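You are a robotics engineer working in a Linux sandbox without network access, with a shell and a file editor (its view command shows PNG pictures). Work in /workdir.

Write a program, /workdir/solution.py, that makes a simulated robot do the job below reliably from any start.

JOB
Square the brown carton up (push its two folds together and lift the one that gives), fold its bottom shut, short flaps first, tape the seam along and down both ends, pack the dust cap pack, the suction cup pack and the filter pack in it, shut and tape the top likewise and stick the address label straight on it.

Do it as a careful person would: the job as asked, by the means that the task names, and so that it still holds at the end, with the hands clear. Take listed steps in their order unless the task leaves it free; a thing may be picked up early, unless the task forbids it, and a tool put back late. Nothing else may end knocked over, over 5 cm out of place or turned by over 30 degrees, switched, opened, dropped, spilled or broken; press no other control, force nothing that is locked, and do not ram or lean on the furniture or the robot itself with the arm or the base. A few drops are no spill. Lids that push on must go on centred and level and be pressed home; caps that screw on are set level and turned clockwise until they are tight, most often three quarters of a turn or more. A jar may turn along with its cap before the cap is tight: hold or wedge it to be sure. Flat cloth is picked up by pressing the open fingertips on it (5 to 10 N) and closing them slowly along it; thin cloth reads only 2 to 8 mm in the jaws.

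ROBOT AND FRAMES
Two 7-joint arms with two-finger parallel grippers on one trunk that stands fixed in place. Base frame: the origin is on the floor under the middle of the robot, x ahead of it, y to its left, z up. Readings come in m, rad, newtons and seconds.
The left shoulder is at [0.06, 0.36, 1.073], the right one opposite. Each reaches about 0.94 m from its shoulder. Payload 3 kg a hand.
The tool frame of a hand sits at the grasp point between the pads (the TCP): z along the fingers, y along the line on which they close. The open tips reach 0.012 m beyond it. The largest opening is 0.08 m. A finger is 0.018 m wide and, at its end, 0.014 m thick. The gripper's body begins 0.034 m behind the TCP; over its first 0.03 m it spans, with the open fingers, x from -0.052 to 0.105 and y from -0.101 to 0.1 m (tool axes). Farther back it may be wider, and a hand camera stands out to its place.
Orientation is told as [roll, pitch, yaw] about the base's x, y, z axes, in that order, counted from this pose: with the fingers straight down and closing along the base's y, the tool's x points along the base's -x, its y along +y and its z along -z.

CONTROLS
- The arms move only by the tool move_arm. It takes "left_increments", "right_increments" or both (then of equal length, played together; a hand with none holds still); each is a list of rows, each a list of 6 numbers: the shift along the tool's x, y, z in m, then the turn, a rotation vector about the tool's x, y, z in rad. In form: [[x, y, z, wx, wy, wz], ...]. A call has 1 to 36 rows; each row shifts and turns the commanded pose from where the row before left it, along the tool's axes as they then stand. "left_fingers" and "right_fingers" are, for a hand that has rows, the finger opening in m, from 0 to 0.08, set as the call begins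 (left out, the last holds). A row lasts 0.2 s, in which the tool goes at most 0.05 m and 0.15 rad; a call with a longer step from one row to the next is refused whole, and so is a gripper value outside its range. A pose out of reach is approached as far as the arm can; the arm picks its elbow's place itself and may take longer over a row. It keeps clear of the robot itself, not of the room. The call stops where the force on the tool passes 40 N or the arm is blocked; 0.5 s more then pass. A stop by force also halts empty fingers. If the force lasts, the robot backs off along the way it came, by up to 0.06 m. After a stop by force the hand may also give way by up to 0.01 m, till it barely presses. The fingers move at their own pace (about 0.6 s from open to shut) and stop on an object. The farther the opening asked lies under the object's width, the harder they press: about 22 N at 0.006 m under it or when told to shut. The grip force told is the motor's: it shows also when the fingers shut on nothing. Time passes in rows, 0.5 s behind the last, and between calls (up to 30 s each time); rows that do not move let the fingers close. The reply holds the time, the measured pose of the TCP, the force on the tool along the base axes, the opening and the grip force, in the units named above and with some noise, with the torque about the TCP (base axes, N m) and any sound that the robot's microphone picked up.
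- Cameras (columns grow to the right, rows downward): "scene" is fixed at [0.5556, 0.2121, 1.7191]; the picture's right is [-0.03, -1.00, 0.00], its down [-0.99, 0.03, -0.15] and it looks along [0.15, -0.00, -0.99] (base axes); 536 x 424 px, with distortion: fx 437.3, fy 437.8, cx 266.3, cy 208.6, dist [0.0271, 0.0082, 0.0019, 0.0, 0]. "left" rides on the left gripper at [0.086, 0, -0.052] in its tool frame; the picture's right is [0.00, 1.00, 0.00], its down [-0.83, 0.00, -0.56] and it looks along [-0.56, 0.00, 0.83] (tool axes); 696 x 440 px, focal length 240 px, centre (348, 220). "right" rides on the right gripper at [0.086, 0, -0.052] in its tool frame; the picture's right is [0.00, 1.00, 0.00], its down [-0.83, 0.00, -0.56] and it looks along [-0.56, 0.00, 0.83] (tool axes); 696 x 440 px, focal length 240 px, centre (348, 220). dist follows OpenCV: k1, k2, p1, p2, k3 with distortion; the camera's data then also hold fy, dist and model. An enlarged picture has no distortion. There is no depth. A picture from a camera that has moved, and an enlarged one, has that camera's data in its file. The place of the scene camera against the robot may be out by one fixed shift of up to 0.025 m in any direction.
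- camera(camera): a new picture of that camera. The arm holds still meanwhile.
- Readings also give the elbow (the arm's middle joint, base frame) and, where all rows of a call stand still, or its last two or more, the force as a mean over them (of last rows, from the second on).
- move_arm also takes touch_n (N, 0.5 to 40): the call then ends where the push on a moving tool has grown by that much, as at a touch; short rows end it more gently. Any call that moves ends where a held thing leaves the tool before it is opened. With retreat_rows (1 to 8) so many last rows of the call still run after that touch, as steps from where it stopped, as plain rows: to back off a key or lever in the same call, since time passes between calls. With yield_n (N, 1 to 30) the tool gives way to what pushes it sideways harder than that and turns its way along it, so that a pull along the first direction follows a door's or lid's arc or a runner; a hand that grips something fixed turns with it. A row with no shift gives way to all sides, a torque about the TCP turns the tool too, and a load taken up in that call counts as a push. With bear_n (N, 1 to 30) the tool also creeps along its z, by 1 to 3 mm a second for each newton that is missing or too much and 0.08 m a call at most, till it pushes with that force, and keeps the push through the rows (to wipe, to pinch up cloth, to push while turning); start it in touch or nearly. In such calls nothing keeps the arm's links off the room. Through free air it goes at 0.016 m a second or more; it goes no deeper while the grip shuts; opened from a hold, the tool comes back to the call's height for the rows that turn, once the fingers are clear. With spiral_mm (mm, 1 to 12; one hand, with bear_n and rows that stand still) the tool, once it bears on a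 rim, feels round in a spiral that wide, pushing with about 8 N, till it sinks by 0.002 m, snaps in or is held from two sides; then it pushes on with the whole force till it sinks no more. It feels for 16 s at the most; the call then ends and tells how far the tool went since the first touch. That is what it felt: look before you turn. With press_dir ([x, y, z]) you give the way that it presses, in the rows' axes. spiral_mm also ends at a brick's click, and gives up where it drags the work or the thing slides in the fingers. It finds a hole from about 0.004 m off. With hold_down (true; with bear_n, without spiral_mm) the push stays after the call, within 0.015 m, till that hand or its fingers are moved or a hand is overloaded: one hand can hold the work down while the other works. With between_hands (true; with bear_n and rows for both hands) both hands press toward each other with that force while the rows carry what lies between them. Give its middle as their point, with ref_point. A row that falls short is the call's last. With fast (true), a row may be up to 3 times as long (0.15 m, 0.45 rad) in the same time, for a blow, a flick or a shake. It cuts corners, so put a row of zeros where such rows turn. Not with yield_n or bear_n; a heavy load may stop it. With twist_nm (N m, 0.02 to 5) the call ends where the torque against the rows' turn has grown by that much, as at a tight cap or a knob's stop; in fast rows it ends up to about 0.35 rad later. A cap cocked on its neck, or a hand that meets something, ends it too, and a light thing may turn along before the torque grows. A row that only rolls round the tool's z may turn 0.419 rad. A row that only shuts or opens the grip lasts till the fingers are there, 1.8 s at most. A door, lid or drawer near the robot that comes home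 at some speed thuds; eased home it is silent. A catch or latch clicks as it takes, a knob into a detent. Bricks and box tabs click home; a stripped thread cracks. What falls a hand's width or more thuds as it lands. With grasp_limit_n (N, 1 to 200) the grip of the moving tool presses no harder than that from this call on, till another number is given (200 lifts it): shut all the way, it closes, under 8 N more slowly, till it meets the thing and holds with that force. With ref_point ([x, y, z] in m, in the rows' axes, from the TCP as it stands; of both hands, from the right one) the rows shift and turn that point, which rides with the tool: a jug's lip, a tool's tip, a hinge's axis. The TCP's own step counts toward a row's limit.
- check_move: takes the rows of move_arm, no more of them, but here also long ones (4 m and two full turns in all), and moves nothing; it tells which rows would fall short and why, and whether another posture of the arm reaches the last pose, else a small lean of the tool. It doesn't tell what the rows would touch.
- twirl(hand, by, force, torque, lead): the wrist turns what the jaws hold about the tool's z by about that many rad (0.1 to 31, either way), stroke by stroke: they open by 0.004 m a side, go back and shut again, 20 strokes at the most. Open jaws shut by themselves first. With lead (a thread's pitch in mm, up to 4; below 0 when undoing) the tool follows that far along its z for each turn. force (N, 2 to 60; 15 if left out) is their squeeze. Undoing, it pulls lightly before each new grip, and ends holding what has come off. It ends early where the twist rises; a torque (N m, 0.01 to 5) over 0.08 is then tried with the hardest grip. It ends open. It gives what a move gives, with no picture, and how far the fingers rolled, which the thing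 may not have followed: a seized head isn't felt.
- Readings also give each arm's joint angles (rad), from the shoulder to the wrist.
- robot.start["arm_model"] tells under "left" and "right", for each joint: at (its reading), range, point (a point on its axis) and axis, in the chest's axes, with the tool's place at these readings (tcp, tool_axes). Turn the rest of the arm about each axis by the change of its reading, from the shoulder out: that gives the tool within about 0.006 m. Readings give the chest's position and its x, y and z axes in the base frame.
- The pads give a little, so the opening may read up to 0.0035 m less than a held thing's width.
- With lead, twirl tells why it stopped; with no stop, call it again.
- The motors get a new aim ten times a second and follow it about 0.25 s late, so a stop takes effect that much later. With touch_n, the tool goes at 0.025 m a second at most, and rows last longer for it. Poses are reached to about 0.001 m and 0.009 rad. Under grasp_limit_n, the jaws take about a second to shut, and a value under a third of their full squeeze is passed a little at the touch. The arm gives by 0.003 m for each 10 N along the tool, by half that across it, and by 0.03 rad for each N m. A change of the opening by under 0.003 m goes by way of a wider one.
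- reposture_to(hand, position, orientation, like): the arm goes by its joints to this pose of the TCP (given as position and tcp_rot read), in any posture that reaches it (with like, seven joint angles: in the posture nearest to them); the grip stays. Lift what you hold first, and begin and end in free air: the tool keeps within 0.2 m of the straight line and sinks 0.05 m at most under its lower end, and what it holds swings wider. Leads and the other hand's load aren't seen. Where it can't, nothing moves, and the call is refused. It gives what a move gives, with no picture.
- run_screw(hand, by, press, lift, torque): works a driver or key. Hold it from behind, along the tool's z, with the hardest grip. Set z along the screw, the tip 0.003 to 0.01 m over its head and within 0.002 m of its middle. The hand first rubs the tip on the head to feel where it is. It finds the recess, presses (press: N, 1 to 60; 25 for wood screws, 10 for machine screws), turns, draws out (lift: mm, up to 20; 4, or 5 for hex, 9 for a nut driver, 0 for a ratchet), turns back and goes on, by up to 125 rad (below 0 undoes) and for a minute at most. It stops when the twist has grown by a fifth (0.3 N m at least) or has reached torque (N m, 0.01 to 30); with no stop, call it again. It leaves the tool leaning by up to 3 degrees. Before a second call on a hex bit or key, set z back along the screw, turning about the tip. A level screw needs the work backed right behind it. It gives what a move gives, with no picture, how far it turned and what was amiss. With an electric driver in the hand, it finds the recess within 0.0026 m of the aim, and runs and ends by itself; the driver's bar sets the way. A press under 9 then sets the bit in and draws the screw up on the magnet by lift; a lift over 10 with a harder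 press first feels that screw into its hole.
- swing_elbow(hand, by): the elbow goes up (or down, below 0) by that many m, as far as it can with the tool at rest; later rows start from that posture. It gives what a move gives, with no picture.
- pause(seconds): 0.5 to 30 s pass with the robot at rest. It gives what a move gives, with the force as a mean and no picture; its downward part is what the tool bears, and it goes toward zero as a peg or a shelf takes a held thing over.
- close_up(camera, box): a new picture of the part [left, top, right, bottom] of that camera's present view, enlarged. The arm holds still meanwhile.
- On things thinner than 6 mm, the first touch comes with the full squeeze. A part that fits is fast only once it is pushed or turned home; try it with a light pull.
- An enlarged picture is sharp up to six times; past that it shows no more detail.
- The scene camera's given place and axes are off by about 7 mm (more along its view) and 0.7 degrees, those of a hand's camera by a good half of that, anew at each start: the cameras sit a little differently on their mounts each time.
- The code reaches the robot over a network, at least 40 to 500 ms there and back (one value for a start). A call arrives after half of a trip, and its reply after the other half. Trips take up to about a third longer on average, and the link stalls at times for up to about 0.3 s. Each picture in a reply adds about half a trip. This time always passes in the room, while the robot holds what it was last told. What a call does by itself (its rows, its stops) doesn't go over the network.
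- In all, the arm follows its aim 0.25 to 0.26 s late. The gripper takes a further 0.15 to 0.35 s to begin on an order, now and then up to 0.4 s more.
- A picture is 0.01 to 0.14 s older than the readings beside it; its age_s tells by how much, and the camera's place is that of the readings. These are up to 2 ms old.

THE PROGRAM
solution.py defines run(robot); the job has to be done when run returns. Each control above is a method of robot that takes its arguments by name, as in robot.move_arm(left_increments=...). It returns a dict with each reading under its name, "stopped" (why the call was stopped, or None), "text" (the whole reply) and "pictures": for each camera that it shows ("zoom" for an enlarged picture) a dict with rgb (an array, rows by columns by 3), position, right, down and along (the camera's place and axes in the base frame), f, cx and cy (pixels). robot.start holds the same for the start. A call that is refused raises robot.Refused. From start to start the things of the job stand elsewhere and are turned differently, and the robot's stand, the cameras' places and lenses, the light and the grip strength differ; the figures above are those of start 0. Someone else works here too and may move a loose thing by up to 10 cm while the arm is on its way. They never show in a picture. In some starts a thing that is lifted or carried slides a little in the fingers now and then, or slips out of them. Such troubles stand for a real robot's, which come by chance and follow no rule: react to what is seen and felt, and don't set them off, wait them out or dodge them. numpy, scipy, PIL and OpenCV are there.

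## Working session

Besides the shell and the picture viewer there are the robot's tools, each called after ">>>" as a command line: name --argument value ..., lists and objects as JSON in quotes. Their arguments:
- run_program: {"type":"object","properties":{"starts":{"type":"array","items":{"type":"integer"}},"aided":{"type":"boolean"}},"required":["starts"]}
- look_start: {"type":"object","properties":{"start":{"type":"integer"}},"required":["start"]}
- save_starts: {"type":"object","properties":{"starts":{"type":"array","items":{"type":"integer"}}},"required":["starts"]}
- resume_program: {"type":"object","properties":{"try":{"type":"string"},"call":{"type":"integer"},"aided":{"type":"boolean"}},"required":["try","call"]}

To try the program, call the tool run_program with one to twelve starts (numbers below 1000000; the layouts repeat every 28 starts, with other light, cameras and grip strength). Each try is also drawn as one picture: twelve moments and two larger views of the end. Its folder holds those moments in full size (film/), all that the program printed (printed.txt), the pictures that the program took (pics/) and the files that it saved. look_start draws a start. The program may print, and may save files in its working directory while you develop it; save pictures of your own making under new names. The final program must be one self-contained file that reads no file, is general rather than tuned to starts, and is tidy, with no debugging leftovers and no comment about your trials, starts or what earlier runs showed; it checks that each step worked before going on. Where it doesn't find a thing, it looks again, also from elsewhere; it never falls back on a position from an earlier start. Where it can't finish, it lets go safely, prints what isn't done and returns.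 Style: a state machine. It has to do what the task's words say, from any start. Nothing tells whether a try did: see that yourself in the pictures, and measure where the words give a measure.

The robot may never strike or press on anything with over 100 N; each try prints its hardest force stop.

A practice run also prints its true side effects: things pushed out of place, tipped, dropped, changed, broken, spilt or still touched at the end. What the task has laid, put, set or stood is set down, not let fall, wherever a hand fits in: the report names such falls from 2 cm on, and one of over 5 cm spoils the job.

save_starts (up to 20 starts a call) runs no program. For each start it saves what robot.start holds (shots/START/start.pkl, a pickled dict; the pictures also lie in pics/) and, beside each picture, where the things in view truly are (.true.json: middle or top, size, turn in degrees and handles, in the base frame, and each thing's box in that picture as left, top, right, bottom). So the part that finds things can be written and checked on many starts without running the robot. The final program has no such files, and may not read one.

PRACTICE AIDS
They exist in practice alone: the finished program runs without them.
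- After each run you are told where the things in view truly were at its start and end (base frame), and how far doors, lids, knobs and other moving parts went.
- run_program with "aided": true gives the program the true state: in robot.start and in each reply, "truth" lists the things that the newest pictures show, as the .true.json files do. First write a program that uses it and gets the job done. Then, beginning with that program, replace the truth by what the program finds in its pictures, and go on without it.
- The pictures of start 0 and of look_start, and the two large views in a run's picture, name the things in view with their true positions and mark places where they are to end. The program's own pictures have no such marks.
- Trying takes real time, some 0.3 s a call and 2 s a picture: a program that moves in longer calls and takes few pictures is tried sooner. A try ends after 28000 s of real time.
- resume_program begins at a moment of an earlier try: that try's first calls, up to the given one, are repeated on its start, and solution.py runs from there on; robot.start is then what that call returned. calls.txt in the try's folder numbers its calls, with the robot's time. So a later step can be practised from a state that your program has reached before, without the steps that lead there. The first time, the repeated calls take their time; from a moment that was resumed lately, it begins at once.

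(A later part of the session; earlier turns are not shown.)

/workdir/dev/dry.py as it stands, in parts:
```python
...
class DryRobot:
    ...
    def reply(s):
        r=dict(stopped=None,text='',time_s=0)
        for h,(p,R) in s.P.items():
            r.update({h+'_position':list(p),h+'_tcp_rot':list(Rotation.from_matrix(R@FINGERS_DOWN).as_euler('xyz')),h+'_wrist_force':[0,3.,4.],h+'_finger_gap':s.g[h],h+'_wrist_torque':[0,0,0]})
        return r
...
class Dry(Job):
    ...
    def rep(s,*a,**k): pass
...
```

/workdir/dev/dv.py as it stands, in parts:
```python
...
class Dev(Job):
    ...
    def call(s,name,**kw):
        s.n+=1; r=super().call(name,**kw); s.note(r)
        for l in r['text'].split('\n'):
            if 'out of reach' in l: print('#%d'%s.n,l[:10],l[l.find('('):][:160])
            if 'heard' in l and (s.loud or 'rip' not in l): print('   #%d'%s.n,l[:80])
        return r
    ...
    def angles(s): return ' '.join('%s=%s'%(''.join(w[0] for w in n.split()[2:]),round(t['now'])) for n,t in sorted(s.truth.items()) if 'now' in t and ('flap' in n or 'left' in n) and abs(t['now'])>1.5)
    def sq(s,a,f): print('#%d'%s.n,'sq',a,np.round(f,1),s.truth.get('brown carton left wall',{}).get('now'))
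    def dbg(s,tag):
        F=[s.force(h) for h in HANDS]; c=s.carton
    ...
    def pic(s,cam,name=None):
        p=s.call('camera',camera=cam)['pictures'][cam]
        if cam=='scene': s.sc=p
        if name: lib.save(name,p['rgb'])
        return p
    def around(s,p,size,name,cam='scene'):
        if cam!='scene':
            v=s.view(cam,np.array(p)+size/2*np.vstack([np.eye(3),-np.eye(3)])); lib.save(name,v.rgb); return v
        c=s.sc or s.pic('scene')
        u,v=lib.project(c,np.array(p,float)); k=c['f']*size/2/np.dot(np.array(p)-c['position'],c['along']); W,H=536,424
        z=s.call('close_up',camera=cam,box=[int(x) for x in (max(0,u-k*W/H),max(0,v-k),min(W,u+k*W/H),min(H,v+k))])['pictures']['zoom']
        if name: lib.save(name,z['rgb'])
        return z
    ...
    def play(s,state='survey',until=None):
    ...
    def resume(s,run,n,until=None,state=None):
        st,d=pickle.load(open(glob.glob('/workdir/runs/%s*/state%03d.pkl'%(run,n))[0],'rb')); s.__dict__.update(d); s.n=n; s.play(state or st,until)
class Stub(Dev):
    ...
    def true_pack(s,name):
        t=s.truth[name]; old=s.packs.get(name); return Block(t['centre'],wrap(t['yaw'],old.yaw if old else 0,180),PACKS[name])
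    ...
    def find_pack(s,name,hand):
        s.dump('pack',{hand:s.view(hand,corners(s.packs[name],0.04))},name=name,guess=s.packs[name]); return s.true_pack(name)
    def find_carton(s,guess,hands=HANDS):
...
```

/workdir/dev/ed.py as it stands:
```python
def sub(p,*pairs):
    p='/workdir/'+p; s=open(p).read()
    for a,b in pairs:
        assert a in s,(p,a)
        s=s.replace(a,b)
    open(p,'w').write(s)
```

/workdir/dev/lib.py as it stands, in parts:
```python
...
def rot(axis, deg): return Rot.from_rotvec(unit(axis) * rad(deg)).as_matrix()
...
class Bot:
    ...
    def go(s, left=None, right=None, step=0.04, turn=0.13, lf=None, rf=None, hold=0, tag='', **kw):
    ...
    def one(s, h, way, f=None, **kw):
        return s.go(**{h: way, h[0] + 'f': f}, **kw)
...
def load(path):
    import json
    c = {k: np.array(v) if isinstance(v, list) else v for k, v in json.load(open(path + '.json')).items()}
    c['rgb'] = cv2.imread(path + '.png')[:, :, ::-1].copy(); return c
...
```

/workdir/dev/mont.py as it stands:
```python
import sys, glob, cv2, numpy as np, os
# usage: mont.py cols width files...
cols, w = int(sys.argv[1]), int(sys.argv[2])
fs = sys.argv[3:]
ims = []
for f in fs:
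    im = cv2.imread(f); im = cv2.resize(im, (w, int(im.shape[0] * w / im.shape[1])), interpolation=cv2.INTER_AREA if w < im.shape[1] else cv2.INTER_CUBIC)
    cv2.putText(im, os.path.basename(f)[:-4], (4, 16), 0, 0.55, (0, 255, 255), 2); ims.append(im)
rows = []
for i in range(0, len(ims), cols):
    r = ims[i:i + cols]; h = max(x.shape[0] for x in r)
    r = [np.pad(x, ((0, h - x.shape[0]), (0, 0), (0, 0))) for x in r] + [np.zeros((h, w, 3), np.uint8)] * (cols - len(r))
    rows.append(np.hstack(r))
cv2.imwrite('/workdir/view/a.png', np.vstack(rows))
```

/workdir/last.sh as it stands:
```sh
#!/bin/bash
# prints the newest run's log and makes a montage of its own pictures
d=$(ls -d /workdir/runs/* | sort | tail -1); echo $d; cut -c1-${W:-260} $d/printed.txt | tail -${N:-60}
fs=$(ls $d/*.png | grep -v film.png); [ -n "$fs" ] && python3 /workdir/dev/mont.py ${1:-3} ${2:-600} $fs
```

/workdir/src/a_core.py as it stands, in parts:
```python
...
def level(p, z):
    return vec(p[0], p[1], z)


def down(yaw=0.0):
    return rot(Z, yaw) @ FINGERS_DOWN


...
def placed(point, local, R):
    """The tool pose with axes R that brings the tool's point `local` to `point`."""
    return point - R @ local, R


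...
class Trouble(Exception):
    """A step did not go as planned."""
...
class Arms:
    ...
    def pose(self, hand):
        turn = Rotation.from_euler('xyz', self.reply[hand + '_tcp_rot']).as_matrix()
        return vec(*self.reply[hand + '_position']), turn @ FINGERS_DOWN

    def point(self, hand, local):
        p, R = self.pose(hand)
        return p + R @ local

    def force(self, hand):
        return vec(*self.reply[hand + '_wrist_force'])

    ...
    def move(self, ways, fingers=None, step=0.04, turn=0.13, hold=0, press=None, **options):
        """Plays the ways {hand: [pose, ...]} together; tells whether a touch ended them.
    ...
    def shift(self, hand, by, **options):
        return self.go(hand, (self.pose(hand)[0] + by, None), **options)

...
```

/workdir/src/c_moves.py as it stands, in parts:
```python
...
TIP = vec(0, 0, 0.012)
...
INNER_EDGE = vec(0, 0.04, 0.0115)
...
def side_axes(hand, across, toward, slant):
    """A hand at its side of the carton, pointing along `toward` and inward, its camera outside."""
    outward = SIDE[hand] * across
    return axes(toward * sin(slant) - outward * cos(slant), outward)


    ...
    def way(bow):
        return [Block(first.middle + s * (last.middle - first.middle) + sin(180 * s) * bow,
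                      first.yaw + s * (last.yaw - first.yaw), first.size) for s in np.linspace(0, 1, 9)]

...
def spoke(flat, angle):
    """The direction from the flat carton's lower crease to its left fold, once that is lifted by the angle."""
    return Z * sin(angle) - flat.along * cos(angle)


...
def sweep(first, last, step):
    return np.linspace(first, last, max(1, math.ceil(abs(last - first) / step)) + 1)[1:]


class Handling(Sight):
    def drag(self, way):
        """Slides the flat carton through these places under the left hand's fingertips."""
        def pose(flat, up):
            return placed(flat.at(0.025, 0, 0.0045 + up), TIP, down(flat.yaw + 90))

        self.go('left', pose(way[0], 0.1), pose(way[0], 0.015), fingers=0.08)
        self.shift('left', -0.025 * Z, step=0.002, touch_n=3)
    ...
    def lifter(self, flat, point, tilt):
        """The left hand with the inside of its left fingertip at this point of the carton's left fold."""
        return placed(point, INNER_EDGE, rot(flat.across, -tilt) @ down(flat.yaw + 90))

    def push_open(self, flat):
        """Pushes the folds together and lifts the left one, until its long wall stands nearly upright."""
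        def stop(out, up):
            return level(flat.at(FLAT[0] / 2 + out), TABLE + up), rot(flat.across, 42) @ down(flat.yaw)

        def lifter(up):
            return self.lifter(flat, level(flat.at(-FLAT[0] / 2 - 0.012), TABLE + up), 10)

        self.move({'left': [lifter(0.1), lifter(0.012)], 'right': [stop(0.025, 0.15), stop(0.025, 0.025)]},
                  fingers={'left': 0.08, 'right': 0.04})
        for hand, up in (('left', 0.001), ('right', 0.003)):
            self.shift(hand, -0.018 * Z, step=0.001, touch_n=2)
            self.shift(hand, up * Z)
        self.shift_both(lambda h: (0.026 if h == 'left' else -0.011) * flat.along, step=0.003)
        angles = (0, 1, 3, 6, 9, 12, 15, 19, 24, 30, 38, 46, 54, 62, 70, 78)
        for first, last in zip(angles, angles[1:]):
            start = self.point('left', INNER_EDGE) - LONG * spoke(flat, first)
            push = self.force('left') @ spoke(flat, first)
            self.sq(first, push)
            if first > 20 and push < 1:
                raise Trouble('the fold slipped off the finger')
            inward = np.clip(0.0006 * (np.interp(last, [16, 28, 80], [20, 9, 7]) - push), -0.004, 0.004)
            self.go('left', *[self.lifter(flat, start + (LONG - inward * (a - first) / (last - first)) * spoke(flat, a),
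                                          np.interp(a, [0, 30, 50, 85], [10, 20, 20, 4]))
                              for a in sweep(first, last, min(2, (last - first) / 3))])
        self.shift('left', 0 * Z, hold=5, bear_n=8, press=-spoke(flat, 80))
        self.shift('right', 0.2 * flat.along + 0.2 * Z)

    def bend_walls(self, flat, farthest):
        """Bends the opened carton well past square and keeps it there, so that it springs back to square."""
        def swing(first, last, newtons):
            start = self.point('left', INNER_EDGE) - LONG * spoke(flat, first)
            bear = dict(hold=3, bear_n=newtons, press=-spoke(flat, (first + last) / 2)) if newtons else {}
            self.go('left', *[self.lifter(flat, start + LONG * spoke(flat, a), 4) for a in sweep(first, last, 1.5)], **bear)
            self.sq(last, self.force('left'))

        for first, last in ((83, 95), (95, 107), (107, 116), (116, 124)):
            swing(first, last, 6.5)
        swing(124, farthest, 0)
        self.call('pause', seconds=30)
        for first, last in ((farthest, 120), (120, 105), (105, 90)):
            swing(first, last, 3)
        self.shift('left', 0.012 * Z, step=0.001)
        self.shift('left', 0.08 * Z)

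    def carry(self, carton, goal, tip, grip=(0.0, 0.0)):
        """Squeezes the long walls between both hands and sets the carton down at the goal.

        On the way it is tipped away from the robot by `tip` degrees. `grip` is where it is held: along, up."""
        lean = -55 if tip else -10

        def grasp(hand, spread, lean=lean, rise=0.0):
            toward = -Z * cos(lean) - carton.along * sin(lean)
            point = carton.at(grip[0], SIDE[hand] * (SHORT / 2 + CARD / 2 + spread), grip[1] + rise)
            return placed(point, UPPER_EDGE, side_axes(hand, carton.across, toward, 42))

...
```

>>> run_program --starts '[0]' --aided true

```text
start 0: the program ran to its end; ended at 296 s after 132 calls; force stops 0; side effects: none; picture: runs/072_start0/film.png
truly, at the start (base frame, m): brown carton middle [0.686, 0.379, 0.742], turned -57.0 degrees; dust cap pack middle [0.656, 0.03, 0.76], turned -29.0 degrees; brown carton inside top [0.65, 0.356, 0.818], turned -57.0 degrees; suction cup pack middle [0.898, 0.153, 0.758], turned -148.0 degrees; filter pack middle [0.612, -0.077, 0.756], turned 0.0 degrees; address label middle [0.841, -0.001, 0.815], turned -83.0 degrees; brown carton left bottom flap middle [0.598, 0.364, 0.748], turned to 0.0 degrees (shut 90.0, open 0.0); brown carton front bottom flap middle [0.613, 0.332, 0.742], turned to 0.0 degrees (shut 90.0, open 0.0); brown carton left wall middle [0.667, 0.409, 0.748], turned to 2.0 degrees (shut 90.0, open 0.0); brown carton right bottom flap middle [0.718, 0.179, 0.744], turned to -0.0 degrees (shut 90.0, open 0.0); brown carton back bottom flap middle [0.695, 0.206, 0.751], turned to 0.0 degrees (shut 90.0, open 0.0); brown carton left top flap middle [0.736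, 0.454, 0.748], turned to 0.0 degrees (shut 90.0, open 0.0)
truly, at the end (base frame, m): brown carton middle [0.645, 0.044, 0.891], turned 94.0 degrees; dust cap pack middle [0.58, -0.175, 0.76], turned 0.0 degrees; brown carton inside top [0.603, 0.041, 0.815], turned 94.0 degrees; suction cup pack middle [0.581, 0.811, 0.758], turned 179.0 degrees; filter pack middle [0.611, -0.08, 0.756], turned 0.0 degrees; address label middle [0.841, -0.001, 0.815], turned -83.0 degrees; brown carton front bottom flap middle [0.559, 0.038, 0.891], turned to 0.1 degrees (shut 90.0, open 0.0); brown carton front top flap middle [0.732, 0.05, 0.891], turned to 0.1 degrees (shut 90.0, open 0.0); brown carton right top flap middle [0.718, 0.179, 0.817], turned to 0.1 degrees (shut 90.0, open 0.0); brown carton right wall middle [0.636, 0.173, 0.817], turned to 76.6 degrees (shut 90.0, open 0.0); brown carton right bottom flap middle [0.554, 0.167, 0.817], turned to 0.1 degrees (shut 90.0, open 0.0); brown carton left bottom flap middle [0.57, -0.056, 0.816], turned to 0.0 degrees (shut 90.0, open 0.0); brown carton left wall middle [0.652, -0.05, 0.816], turned to 76.6 degrees (shut 90.0, open 0.0); brown carton back bottom flap middle [0.557, 0.073, 0.742], turned to 0.3 degrees (shut 90.0, open 0.0); brown carton left top flap middle [0.734, -0.044, 0.816], turned to 0.0 degrees (shut 90.0, open 0.0); brown carton back wall middle [0.643, 0.079, 0.742], turned to 103.4 degrees (shut 90.0, open 0.0)
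truly, parts that move: brown carton left bottom flap turns from 90 (shut) to 0 (open) degrees: 0 at the start, 0 to 0 on the way, 0 at the end; brown carton front bottom flap turns from 90 (shut) to 0 (open) degrees: 0 at the start, 0 to 0.1 on the way, 0.1 at the end; brown carton left wall turns from 90 (shut) to 0 (open) degrees: 2 at the start, 2 to 128.3 on the way, 76.6 at the end; brown carton right bottom flap turns from 90 (shut) to 0 (open) degrees: -0 at the start, -0 to 0.1 on the way, 0.1 at the end; brown carton back bottom flap turns from 90 (shut) to 0 (open) degrees: 0 at the start, 0 to 0.4 on the way, 0.3 at the end; brown carton left top flap turns from 90 (shut) to 0 (open) degrees: 0 at the start, 0 to 0 on the way, 0 at the end; brown carton front top flap turns from 90 (shut) to 0 (open) degrees: 0 at the start, 0 to 0.1 on the way, 0.1 at the end; brown carton back wall turns from 90 (shut) to 0 (open) degrees: 178 at the start, 51.7 to 178 on the way, 103.4 at the end

move dust cap pack left 0 0 0 [ 0.58  -0.175  0.76 ] 0
#11 grip dust cap pack L[0.655 0.03  0.778] F[ 0.3  0.3 -0.2] T[0.03, -0.03, 0.0] g0.0512
== #16 align_carton t=28 real=40
flat [0.726 0.316 0.745] -57.0
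#23 dragged L[0.631 0.264 0.765] F[ 2.6 -2.1  6.2] T[0.1, 0.01, -0.04] g0.0795
flat [0.644 0.293 0.745] -73.0
== #26 align_carton t=51 real=75
flat [0.644 0.293 0.745] -73.0
#33 dragged L[0.631 0.264 0.765] F[ 1.1 -1.5  8.2] T[0.19, 0.04, 0.03] g0.0799
flat [0.638 0.291 0.745] -78.0
== #36 align_carton t=68 real=102
flat [0.638 0.291 0.745] -78.0
#43 dragged L[0.632 0.265 0.765] F[ 3.2 -0.3  6.2] T[0.04, -0.01, 0.05] g0.0799
flat [0.632 0.288 0.745] -87.0
== #46 align_carton t=83 real=125
== #46 clear_packs t=83 real=125
slide suction cup pack left [ 0.485 -0.12  -0.866] [-0.078  0.078  0.   ]
== #54 clear_packs t=100 real=145
== #57 clear_packs t=106 real=153
slide suction cup pack left [ 0.486 -0.118 -0.866] [-0.069  0.04   0.   ]
== #65 clear_packs t=122 real=168
== #68 clear_packs t=129 real=176
slide suction cup pack left [ 0.251 -0.062 -0.966] [-0.057  0.057  0.   ]
== #76 clear_packs t=148 real=193
== #79 clear_packs t=159 real=208
move suction cup pack left -12 0 0 [0.58  0.81  0.758] 0
#85 grip suction cup pack L[0.837 0.183 0.773] F[-0.1 -0.4 -0.6] T[0.01, 0.0, -0.01] g0.049
== #90 clear_packs t=185 real=246
== #91 square_carton t=186 real=248
flat [0.632 0.288 0.745] -87.0
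#99 sq 0 6.0 2.0
#100 sq 1 7.5 2.0
#101 sq 3 8.6 2.0
#102 sq 6 12.9 2.0
#103 sq 9 16.5 2.0
#104 sq 12 19.7 2.0
#105 sq 15 16.0 15.6
#106 sq 19 15.0 19.7
#107 sq 24 13.2 25.0
#108 sq 30 8.9 31.6
#109 sq 38 8.5 39.8
#110 sq 46 8.0 48.4
#111 sq 54 6.9 57.4
#112 sq 62 5.9 66.3
#113 sq 70 4.0 75.7
#117 sq 95 [ 1.2 -1.7  7.2] 100.0
#118 sq 107 [ 0.  -2.3  6.4] 112.6
#119 sq 116 [-1.3 -2.   3.5] 122.7
#120 sq 124 [-1.5 -0.5  1.8] 128.3
#121 sq 132 [0.5 2.5 3.9] 120.6
#123 sq 120 [ 0.2 -0.3 -0.4] 76.6
#124 sq 105 [-0.2  0.5  0.4] 76.6
#125 sq 90 [-0.1 -0.3  0.7] 76.6
== #127 upend_carton t=285 real=407
carton [0.644 0.061 0.817] -85.9 off [   7.16  -131.931  -37.   ] lw=77
#131 left hand  (row 11: the arm is stretched; short by 0.018 m and 0.105 rad)
TROUBLE a pose was out of reach ['left hand out of reach, approached as far as the arm can: row 11 (row 11: the arm is stretched; short by 0.018 m and 0.105 rad)']
#131 at L[0.726 0.173 1.048] F[-0.4 -0.4  0.4] T[0.05, -0.02, -0.01] g0.0402 R[0.544 0.059 1.041] F[ 0.2 -0.2  0.4] T[0.02, 0.01, -0.01] g0.0398
lw=77
calls 132 real 423
```

```bash
cd /workdir; cat > solution.py <<'E'
import sys; sys.path.insert(0,'/workdir/dev')
from dv import *
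def run(robot):
    b=Stub(robot); st,d=pickle.load(open('/workdir/runs/072_start0/state091.pkl','rb')); b.__dict__.update(d)
    def sq(a,f):
        if a<30: return
        F=b.force('left'); T=vec(*b.reply['left_wrist_torque']); p=b.point('left',INNER_EDGE); keep=b.reply
        if a in(46,70,95): b.around(b.pose('left')[0],0.13,'a%03d'%a,'left')
        else: b.pic('left')
        t=b.truth; w=vec(*t['brown carton left wall']['centre']); 
        print(b.n,a,t['brown carton left wall']['now'],F,T,'edge-corner',(p-w-vec(0,.0765,.002))[1:]*1000,'base',w[1]+.0765+LONG*-cos(t['brown carton left wall']['now']))
        if a==107: raise Trouble('x')
    b.sq=sq
    try: b.push_open(b.flat); b.bend_walls(b.flat,132)
    except Trouble: pass
E
grep -n "^ *9[0-9]" runs/072_start0/calls.txt | cut -c1-100 | head -5
```

```text
90:90 185.3 s move_arm
91:91 186.7 s move_arm
92:92 191.6 s move_arm
93:93 191.7 s close_up
94:94 196.7 s move_arm
```

>>> resume_program --try "072_start0" --call 93 --aided true

```text
start 0: the program ran to its end; ended at 234 s after 33 calls; force stops 1, the hardest at 40 N; side effects: spares carton is still touched; picture: runs/073_start0/film.png
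truly, at the start (base frame, m): brown carton middle [0.686, 0.379, 0.742], turned -57.0 degrees; dust cap pack middle [0.656, 0.03, 0.76], turned -29.0 degrees; brown carton inside top [0.65, 0.356, 0.818], turned -57.0 degrees; suction cup pack middle [0.898, 0.153, 0.758], turned -148.0 degrees; filter pack middle [0.612, -0.077, 0.756], turned 0.0 degrees; address label middle [0.841, -0.001, 0.815], turned -83.0 degrees; brown carton left bottom flap middle [0.598, 0.364, 0.748], turned to 0.0 degrees (shut 90.0, open 0.0); brown carton front bottom flap middle [0.613, 0.332, 0.742], turned to 0.0 degrees (shut 90.0, open 0.0); brown carton left wall middle [0.667, 0.409, 0.748], turned to 2.0 degrees (shut 90.0, open 0.0); brown carton right bottom flap middle [0.718, 0.179, 0.744], turned to -0.0 degrees (shut 90.0, open 0.0); brown carton back bottom flap middle [0.695, 0.206, 0.751], turned to 0.0 degrees (shut 90.0, open 0.0); brown carton left top flap middle [0.736, 0.454, 0.748], turned to 0.0 degrees (shut 90.0, open 0.0)
truly, at the end (base frame, m): brown carton middle [0.633, 0.227, 0.844], turned 93.0 degrees; dust cap pack middle [0.58, -0.175, 0.76], turned 1.0 degrees; suction cup pack middle [0.808, 0.216, 0.758], turned -154.0 degrees; filter pack middle [0.612, -0.077, 0.756], turned 0.0 degrees; address label middle [0.841, -0.001, 0.815], turned -83.0 degrees; brown carton left wall middle [0.638, 0.104, 0.945], turned to 115.0 degrees (shut 90.0, open 0.0); brown carton left top flap middle [0.721, 0.107, 0.945], turned to 0.0 degrees (shut 90.0, open 0.0); brown carton left bottom flap middle [0.556, 0.101, 0.945], turned to 0.0 degrees (shut 90.0, open 0.0); brown carton back wall middle [0.639, 0.074, 0.843], turned to 65.0 degrees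 (shut 90.0, open 0.0); brown carton back top flap middle [0.725, 0.077, 0.842], turned to 0.0 degrees (shut 90.0, open 0.0); brown carton back bottom flap middle [0.552, 0.071, 0.843], turned to 0.0 degrees (shut 90.0, open 0.0); brown carton front top flap middle [0.72, 0.23, 0.844], turned to 0.0 degrees (shut 90.0, open 0.0); brown carton front bottom flap middle [0.547, 0.224, 0.844], turned to 0.1 degrees (shut 90.0, open 0.0); brown carton right top flap middle [0.716, 0.2, 0.742], turned to 0.4 degrees (shut 90.0, open 0.0); brown carton right bottom flap middle [0.552, 0.194, 0.742], turned to 0.0 degrees (shut 90.0, open 0.0); label feeder middle [0.867, 0.002, 0.777], turned -83.0 degrees
truly, parts that move: brown carton left bottom flap turns from 90 (shut) to 0 (open) degrees: 0 at the start, 0 to 0 on the way, 0 at the end; brown carton front bottom flap turns from 90 (shut) to 0 (open) degrees: 0 at the start, 0 to 0.1 on the way, 0.1 at the end; brown carton left wall turns from 90 (shut) to 0 (open) degrees: 2 at the start, 2 to 115 on the way, 115 at the end; brown carton right bottom flap turns from 90 (shut) to 0 (open) degrees: -0 at the start, -0 to -0 on the way, 0 at the end; brown carton back bottom flap turns from 90 (shut) to 0 (open) degrees: 0 at the start, 0 to 0 on the way, 0 at the end; brown carton left top flap turns from 90 (shut) to 0 (open) degrees: 0 at the start, 0 to 0 on the way, 0 at the end; brown carton front top flap turns from 90 (shut) to 0 (open) degrees: 0 at the start, 0 to 0.1 on the way, 0 at the end; brown carton back wall turns from 90 (shut) to 0 (open) degrees: 178 at the start, 65 to 178 on the way, 65 at the end
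16 30 31.4 [0.1 8.6 4. ] [ 0.27  0.02 -0.05] edge-corner [-2.479 -3.419] base 0.2347313968089643
18 38 39.9 [-0.1  6.6  3.8] [ 0.29  0.07 -0.04] edge-corner [-2.246 -4.018] base 0.23603858856928056
20 46 48.5 [0.  7.1 5.5] [ 0.32  0.08 -0.04] edge-corner [-2.294 -3.285] base 0.23840441922378267
22 54 57.4 [-1.9  4.6  4.1] [0.25 0.09 0.  ] edge-corner [-2.309 -3.433] base 0.2420847295509661
24 62 66.3 [-1.8  3.8  5.3] [0.21 0.06 0.02] edge-corner [-1.856 -3.575] base 0.2446646719173929
26 70 75.9 [0.1 3.  4.2] [0.18 0.06 0.02] edge-corner [-2.016 -3.58 ] base 0.251052044865824
31 95 102.5 [-0.8 -0.5  6.4] [0.28 0.02 0.03] edge-corner [-1.284 -2.287] base 0.27387425371516594
33 107 115.0 [-1.4 -2.6  5.3] [ 0.22 -0.05  0.07] edge-corner [-0.963 -2.069] base 0.2749551814990463
```

```bash
cd /workdir; N=0 ./last.sh 3 520; grep -n stop runs/073_start0/calls.txt | head; tail -12 runs/073_start0/calls.txt
```

```text
/workdir/runs/073_start0
115 219.9 s camera
116 221.3 s move_arm
117 221.4 s camera
118 222.9 s move_arm
119 223.0 s close_up
120 224.5 s move_arm
121 226.3 s move_arm
122 228.5 s move_arm
123 231.3 s move_arm
124 231.4 s close_up
125 234.3 s move_arm
126 234.4 s camera
```

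View /workdir/view/a.png

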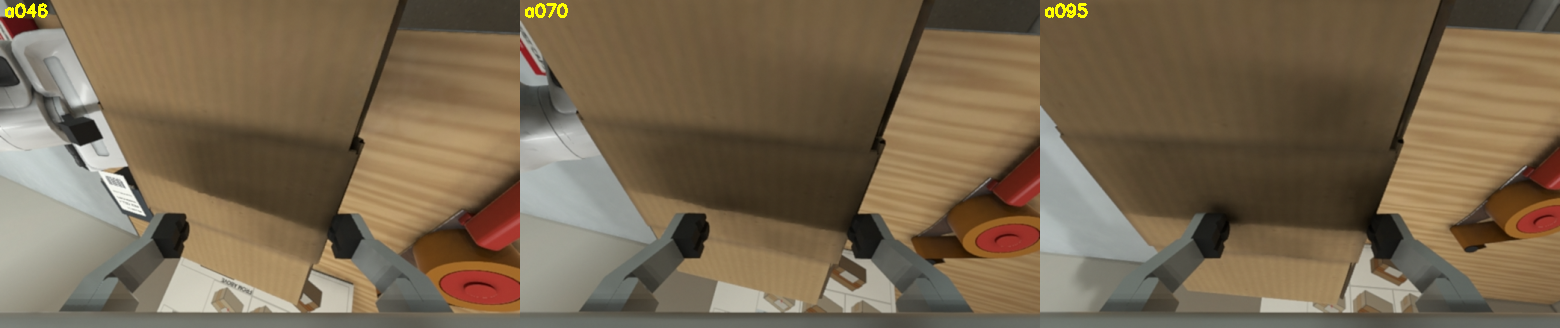

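```bash
cd /workdir; python3 - <<'E'
import sys; sys.path.insert(0,'dev')
from ed import sub
s=open('src/c_moves.py').read()
a=s.index("    def bend_walls("); b=s.index("    def carry(")
s=s[:a]+'''    def bend_walls(self, flat, farthest):
        """Bends the opened carton well past square and keeps it there, so that it springs back to square."""
        def swing(first, last, share=1.0, **options):
            start = self.point('left', INNER_EDGE)
            steps = [LONG * (spoke(flat, a) - spoke(flat, first)) * vec(share, share, 1) for a in sweep(first, last, 1.5)]
            self.go('left', *[self.lifter(flat, start + step, 6) for step in steps], **options)
            self.sq(last, self.force('left'))

        def bearing_on(first, last, newtons):
            swing(first, last, hold=3, bear_n=newtons, press=-spoke(flat, (first + last) / 2))

        def angle():
            return 90 + math.degrees(math.acos(min(1, (self.point('left', INNER_EDGE)[2] - TABLE - 0.002) / LONG)))

        for first in (82, 92, 102):
            bearing_on(first, first + 10, 6)
        print('angle', angle())
        swing(angle(), farthest, 0.8)
        self.call('pause', seconds=30)
        self.sq(angle(), self.force('left'))
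        bearing_on(angle(), 122, 3)
        bearing_on(angle(), 110, 4)
        bearing_on(angle(), 91, 4)
        self.shift('left', 0.012 * Z, step=0.001)
        self.shift('left', 0.08 * Z)

'''+s[b:]
open('src/c_moves.py','w').write(s)
sub('src/c_moves.py',("rot(flat.across, 42) @ down(flat.yaw)","rot(flat.across, 48) @ down(flat.yaw)"),("62, 70, 78)","62, 69, 75)"),("[10, 20, 20, 4]","[10, 20, 20, 6]"),("[0, 30, 50, 85]","[0, 30, 50, 75]"),
("press=-spoke(flat, 80))","press=-spoke(flat, 85))"),
("""        def pose(flat, up):
            return placed(flat.at(0.025, 0, 0.0045 + up), TIP, down(flat.yaw + 90))
""","""        def pose(flat, up):
            creep = np.clip(0.8 * (flat.yaw - way[0].yaw), -20, 20)
            return placed(flat.at(0.025, 0, 0.0045 + up), TIP, down(flat.yaw + 90 + creep))
"""))
sub('dev/dv.py',("    def sq(s,a,f): print('#%d'%s.n,'sq',a,","    def sq(s,a,f):\n        if a>60: print('#%d'%s.n,'sq',round(a),"),
("        for l in r['text'].split('\\n'):\n","        if r['stopped'] and 'as was asked' not in r['stopped']: print('#%d'%s.n,'STOP',r['stopped'])\n        for l in r['text'].split('\\n'):\n            if l.startswith('stops so') and l!=getattr(s,'stops',l): print('#%d'%s.n,l[:120])\n            if l.startswith('stops so'): s.stops=l\n"))
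E
cat > solution.py <<'E'
import sys; sys.path.insert(0,'/workdir/dev')
from dv import *
def run(robot):
    Stub(robot).resume('072',91)
E
```

```text
(no output)
```

>>> resume_program --try "072_start0" --call 91 --aided true

```text
start 0: the program ran to its end; ended at 296 s after 40 calls; force stops 1, the hardest at 40 N; side effects: none; picture: runs/074_start0/film.png
truly, at the start (base frame, m): brown carton middle [0.686, 0.379, 0.742], turned -57.0 degrees; dust cap pack middle [0.656, 0.03, 0.76], turned -29.0 degrees; brown carton inside top [0.65, 0.356, 0.818], turned -57.0 degrees; suction cup pack middle [0.898, 0.153, 0.758], turned -148.0 degrees; filter pack middle [0.612, -0.077, 0.756], turned 0.0 degrees; address label middle [0.841, -0.001, 0.815], turned -83.0 degrees; brown carton left bottom flap middle [0.598, 0.364, 0.748], turned to 0.0 degrees (shut 90.0, open 0.0); brown carton front bottom flap middle [0.613, 0.332, 0.742], turned to 0.0 degrees (shut 90.0, open 0.0); brown carton left wall middle [0.667, 0.409, 0.748], turned to 2.0 degrees (shut 90.0, open 0.0); brown carton right bottom flap middle [0.718, 0.179, 0.744], turned to -0.0 degrees (shut 90.0, open 0.0); brown carton back bottom flap middle [0.695, 0.206, 0.751], turned to 0.0 degrees (shut 90.0, open 0.0); brown carton left top flap middle [0.736, 0.454, 0.748], turned to 0.0 degrees (shut 90.0, open 0.0)
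truly, at the end (base frame, m): brown carton middle [0.637, 0.054, 0.892], turned 93.0 degrees; dust cap pack middle [0.58, -0.175, 0.76], turned 1.0 degrees; brown carton inside top [0.595, 0.052, 0.815], turned 93.0 degrees; suction cup pack middle [0.808, 0.216, 0.758], turned -154.0 degrees; filter pack middle [0.612, -0.077, 0.756], turned 0.0 degrees; address label middle [0.841, -0.001, 0.815], turned -83.0 degrees; brown carton front bottom flap middle [0.551, 0.049, 0.892], turned to 0.1 degrees (shut 90.0, open 0.0); brown carton front top flap middle [0.723, 0.058, 0.892], turned to 0.1 degrees (shut 90.0, open 0.0); brown carton right top flap middle [0.713, 0.186, 0.817], turned to 0.2 degrees (shut 90.0, open 0.0); brown carton right wall middle [0.631, 0.182, 0.817], turned to 77.0 degrees (shut 90.0, open 0.0); brown carton right bottom flap middle [0.548, 0.178, 0.817], turned to 0.1 degrees (shut 90.0, open 0.0); brown carton left bottom flap middle [0.56, -0.045, 0.816], turned to 0.0 degrees (shut 90.0, open 0.0); brown carton left wall middle [0.642, -0.041, 0.816], turned to 77.0 degrees (shut 90.0, open 0.0); brown carton back bottom flap middle [0.549, 0.083, 0.742], turned to -0.0 degrees (shut 90.0, open 0.0); brown carton left top flap middle [0.725, -0.037, 0.816], turned to 0.0 degrees (shut 90.0, open 0.0); brown carton back wall middle [0.636, 0.087, 0.742], turned to 103.0 degrees (shut 90.0, open 0.0)
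truly, parts that move: brown carton left bottom flap turns from 90 (shut) to 0 (open) degrees: 0 at the start, 0 to 0 on the way, 0 at the end; brown carton front bottom flap turns from 90 (shut) to 0 (open) degrees: 0 at the start, 0 to 0.1 on the way, 0.1 at the end; brown carton left wall turns from 90 (shut) to 0 (open) degrees: 2 at the start, 2 to 133.6 on the way, 77 at the end; brown carton right bottom flap turns from 90 (shut) to 0 (open) degrees: -0 at the start, -0 to 0.1 on the way, 0.1 at the end; brown carton back bottom flap turns from 90 (shut) to 0 (open) degrees: 0 at the start, 0 to 0 on the way, -0 at the end; brown carton left top flap turns from 90 (shut) to 0 (open) degrees: 0 at the start, 0 to 0 on the way, 0 at the end; brown carton front top flap turns from 90 (shut) to 0 (open) degrees: 0 at the start, 0 to 0.1 on the way, 0.1 at the end; brown carton back wall turns from 90 (shut) to 0 (open) degrees: 178 at the start, 46.4 to 178 on the way, 103 at the end
== #91 square_carton t=184 real=0
flat [0.628 0.289 0.745] -88.0
#112 sq 62 7.0 66.0
#113 sq 69 4.4 74.3
#117 sq 92 [0.2 0.4 6. ] 91.8
#118 sq 102 [-0.7 -0.5  6.7] 102.1
#119 sq 112 [-0.3 -2.4  5.7] 112.6
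angle 112.4541672174582
#120 sq 132 [-0.1 -0.3  2.3] 133.6
#121 sq 133 [ 0.2  0.2 -0.1] 77.0
#122 sq 122 [-0.2  0.   0.1] 77.0
#123 sq 110 [0.  0.5 0.3] 77.0
#124 sq 91 [ 0.3  0.2 -0.2] 77.0
== #126 upend_carton t=285 real=135
carton [0.637 0.07  0.817] -87.2 off [   5.593 -123.069  -37.   ] lw=77
#130 left hand  (row 11: the arm is stretched; short by 0.016 m and 0.105 rad)
TROUBLE a pose was out of reach ['left hand out of reach, approached as far as the arm can: row 11 (row 11: the arm is stretched; short by 0.016 m and 0.105 rad)']
#130 at L[0.724 0.174 1.047] F[-0.3 -0.2  0.3] T[-0.04, 0.04, 0.02] g0.0399 R[0.536 0.068 1.04 ] F[-0.1  0.9 -0.7] T[0.0, 0.0, 0.02] g0.0401
lw=77
calls 131 real 153
```

```bash
cd /workdir; python3 - <<'E'
import sys; sys.path.insert(0,'dev')
from ed import sub
s=open('src/c_moves.py').read()
a=s.index("    def bend_walls("); b=s.index("    def carry(")
s=s[:a]+'''    def bend_walls(self, flat, farthest):
        """Bends the opened carton well past square and keeps it there, so that it springs back to square.

        The left fingertip rides on the upper left edge; the right hand props the upper right one."""
        def arc(first, last, share=1.0):
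            start = self.point('left', INNER_EDGE)
            return [start + LONG * (spoke(flat, a) - spoke(flat, first)) * vec(share, share, 1) for a in sweep(first, last, 1.5)]

        def lifter(points):
            return [self.lifter(flat, point, 6) for point in points]

        def prop(point):
            return placed(point + (SHORT + 0.003) * flat.along, vec(-0.009, 0, 0), side_axes('right', -flat.along, -Z, 42))

        def bear(first, last, newtons):
            self.go('left', *lifter(arc(first, last)), hold=3, bear_n=newtons, press=-spoke(flat, (first + last) / 2))
            self.sq(last, self.force('left'))

        def angle():
            return 90 + math.degrees(math.acos(min(1, (self.point('left', INNER_EDGE)[2] - TABLE - 0.002) / LONG)))

        self.go('right', (level(flat.at(0.42), 1.0), side_axes('right', -flat.along, -Z, 60)))
        for first in (82, 92, 102):
            bear(first, first + 10, 6)
        way = arc(angle(), farthest, 0.8)
        self.go('right', prop(way[-1] + 0.04 * flat.along), prop(way[-1]), step=0.02)
        self.go('left', *lifter(way))
        self.rep('leaning')
        self.call('pause', seconds=30)
        self.rep('leaned')
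        self.sq(angle(), self.force('left'))
        way = arc(angle(), 122)
        self.move({'left': lifter(way), 'right': [prop(point) for point in way]})
        self.rep('back')
        bear(angle(), 110, 4)
        bear(angle(), 91, 4)
        self.shift('left', 0.012 * Z, step=0.001)
        self.shift('left', 0.08 * Z)

'''+s[b:]
open('src/c_moves.py','w').write(s)
sub('src/c_moves.py',("0.2 * flat.along + 0.2 * Z)","0.1 * flat.along + 0.12 * Z)"))
sub('dev/dv.py',("guess=s.packs[name]); return s.true_pack(name)","guess=s.packs[name]); p=s.true_pack(name); d=p.middle-s.packs[name].middle\n        if np.linalg.norm(d)>.004: print('pack off',d,round(p.yaw-s.packs[name].yaw))\n        return p"))
E
cat > solution.py <<'E'
import sys; sys.path.insert(0,'/workdir/dev')
from dv import *
def run(robot):
    Stub(robot).play()
E
cd dev; python3 dry.py 10 8
```

```text
move dust cap pack left 0 0 0 [0.58 0.77 0.76] 0
move suction cup pack right -12 0 0 [ 0.66  -0.025  0.758] 180
10; calls; 303
move dust cap pack left 0 0 0 [0.63 0.77 0.76] 0
move suction cup pack left 0 0 0.02 [0.63  0.89  0.758] 180
drag clear -0.014
move filter pack left 0 0 0 [ 0.63  -0.11   0.756] 0
8; calls; 322; shut_bottom/l reach -0.002; stick_label/r reach -0.000; align_carton/l clear -0.001
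```

>>> run_program --starts '[0]' --aided true

```text
start 0: the program ran to its end; ended at 931 s after 394 calls; force stops 1, the hardest at 47 N; side effects: spares label is still touched; picture: runs/075_start0/film.png
truly, at the start (base frame, m): brown carton middle [0.686, 0.379, 0.742], turned -57.0 degrees; dust cap pack middle [0.656, 0.03, 0.76], turned -29.0 degrees; brown carton inside top [0.65, 0.356, 0.818], turned -57.0 degrees; suction cup pack middle [0.898, 0.153, 0.758], turned -148.0 degrees; filter pack middle [0.612, -0.077, 0.756], turned 0.0 degrees; address label middle [0.841, -0.001, 0.815], turned -83.0 degrees; brown carton left bottom flap middle [0.598, 0.364, 0.748], turned to 0.0 degrees (shut 90.0, open 0.0); brown carton front bottom flap middle [0.613, 0.332, 0.742], turned to 0.0 degrees (shut 90.0, open 0.0); brown carton left wall middle [0.667, 0.409, 0.748], turned to 2.0 degrees (shut 90.0, open 0.0); brown carton right bottom flap middle [0.718, 0.179, 0.744], turned to -0.0 degrees (shut 90.0, open 0.0); brown carton back bottom flap middle [0.695, 0.206, 0.751], turned to 0.0 degrees (shut 90.0, open 0.0); brown carton left top flap middle [0.736, 0.454, 0.748], turned to 0.0 degrees (shut 90.0, open 0.0)
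truly, at the end (base frame, m): brown carton middle [0.581, 0.265, 0.79], turned 31.0 degrees; address label middle [0.634, 0.181, 0.874], turned -57.0 degrees; brown carton left top flap middle [0.56, 0.164, 0.834], turned to 89.9 degrees (shut 90.0, open 0.0); brown carton back top flap middle [0.646, 0.17, 0.838], turned to 90.2 degrees (shut 90.0, open 0.0); brown carton front top flap middle [0.6, 0.233, 0.838], turned to 90.1 degrees (shut 90.0, open 0.0); brown carton back wall middle [0.666, 0.138, 0.79], turned to 92.6 degrees (shut 90.0, open 0.0); brown carton left wall middle [0.528, 0.143, 0.79], turned to 87.4 degrees (shut 90.0, open 0.0); brown carton right top flap middle [0.687, 0.239, 0.834], turned to 89.9 degrees (shut 90.0, open 0.0); brown carton right wall middle [0.719, 0.26, 0.79], turned to 87.4 degrees (shut 90.0, open 0.0); label feeder middle [0.867, 0.002, 0.777], turned -83.0 degrees
truly, parts that move: brown carton left bottom flap turns from 90 (shut) to 0 (open) degrees: 0 at the start, 0 to 122.9 on the way, 89.7 at the end; brown carton front bottom flap turns from 90 (shut) to 0 (open) degrees: 0 at the start, 0 to 90.3 on the way, 90 at the end; brown carton left wall turns from 90 (shut) to 0 (open) degrees: 2 at the start, 2 to 131 on the way, 87.4 at the end; brown carton right bottom flap turns from 90 (shut) to 0 (open) degrees: -0 at the start, -0 to 116.8 on the way, 89.7 at the end; brown carton back bottom flap turns from 90 (shut) to 0 (open) degrees: 0 at the start, 0 to 90.3 on the way, 90 at the end; brown carton left top flap turns from 90 (shut) to 0 (open) degrees: 0 at the start, 0 to 117.8 on the way, 89.9 at the end; brown carton front top flap turns from 90 (shut) to 0 (open) degrees: 0 at the start, -80.2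 to 90.3 on the way, 90.1 at the end; brown carton back wall turns from 90 (shut) to 0 (open) degrees: 178 at the start, 49 to 178 on the way, 92.6 at the end
90 fbf=90 ftf=-45 lbf=90 ltf=69 lw=88 rbf=90 rtf=70
#324 edge F [-0.  -1.4  2.2] [-1.  -0.2  9.9] bbf=90 btf=32 fbf=90 ftf=-45 lbf=90 ltf=91 lw=88 rbf=90 rtf=91
#328 right down F [-0.2 -0.3 -1.1] [-2.2  0.1 11.1] bbf=90 btf=90 fbf=90 ftf=-45 lbf=90 ltf=90 lw=88 rbf=90 rtf=90
#331 left down F [-1.7  4.  14.6] [ 0.1  0.3 11.5] bbf=90 btf=90 fbf=90 ftf=90 lbf=90 ltf=90 lw=88 rbf=90 rtf=90
#335 seam F [ 0.1  0.5 -0.3] [-0.6 -4.5 11. ] bbf=90 btf=90 fbf=90 ftf=90 lbf=90 ltf=90 lw=88 rbf=90 rtf=90
== #335 tape_top t=789 real=1167
carton [0.625 0.199 0.79 ] 32.7 off [-3.   2.5 -0.5] bbf=90 btf=90 fbf=90 ftf=90 lbf=90 ltf=90 lw=88 rbf=90 rtf=90
hold [-0.034  0.018  0.011] [ 0.055 -0.    -0.018] 108 0.022
#350 [-125.    1.  -56.] -14 [-3.2 -0.   0.2] 0.55
#351 [-122.   -2.   -5.] -15 [-3.1  0.9  0.7] 0.64  snap, rip
#352 [-117.    0.    5.] -16 [-2.7  0.   2.5] 0.28  rip
#353 [-108.    1.   12.] -16 [-1.1 -0.2  1.5] 0.0
#354 [-99.  -1.  11.] -15 [-0.4  0.1  2.3] -0.18
#355 [-83.  -1.  11.] -16 [-0.6  0.4  8.2] -0.54  rip
#360 [-31.  -0.   9.] 6 [-1.4  0.8 14.6] -0.25  rip, rip, rip
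#361 [36.  0. 10.] 26 [ 0.1 -0.6  8.7] 0.4  rip, rip, rip, rip
#362 [109.   0.  10.] 45 [-1.  -0.4  6.3] 0.51  rip, rip, rip
#363 [121.   0.   2.] 47 [1.1 0.2 1.6] -0.27
#364 [124.   0.  -9.] 51 [2.4 0.1 0.3] -0.61
#365 [122.  -0. -20.] 53 [3.2 0.1 0.2] -0.69
#366 [118.  -0. -60.] 54 [ 3.5 -0.1  0.3] -0.74
   #367 heard: snap
#367 [118.   0. -59.] 42 [ 2.  -0.1  0.6] -0.61  snap
hold [-0.034  0.016  0.012] [ 0.054 -0.001 -0.018] 18 0.0219
#375 gun down L[0.717 0.582 0.769] F[ 0.2  0.1 -3.3] T[-0.03, 0.25, 0.02] g0.0219
== #377 stick_label t=895 real=1401
carton [0.623 0.202 0.79 ] 31.5 off [-2.   2.5 -0.5] bbf=90 btf=90 fbf=90 ftf=90 lbf=90 ltf=90 lw=87 rbf=90 rtf=90
#386 pinched R[ 0.8   -0.006  0.833] F[-0.4 -0.5  0. ] T[0.06, 0.02, -0.03] g0.0004
label [0.    0.009 0.053] -58.0 41
#393 STOP stopped in row 20 (left hand): the force on the tool passed its limit at 47 N (the readings are from after the stop) (hand on the other arm); the commanded pose is now the measured one
TROUBLE stopped in row 20 (left hand): the force on the tool passed its limit at 47 N (the readings are from after the stop) (hand on the other arm); the commanded pose is now the measured one []
#393 at L[0.671 0.21  0.997] F[1.1 0.6 0.4] T[-0.06, 0.01, -0.04] g0.0797 R[0.6   0.158 0.903] F[ 0.3  1.1 -1.1] T[-0.05, 0.0, -0.04] g0.0004
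bbf=90 btf=90 fbf=90 ftf=90 lbf=90 ltf=90 lw=87 rbf=90 rtf=90
calls 394 real 1457
```

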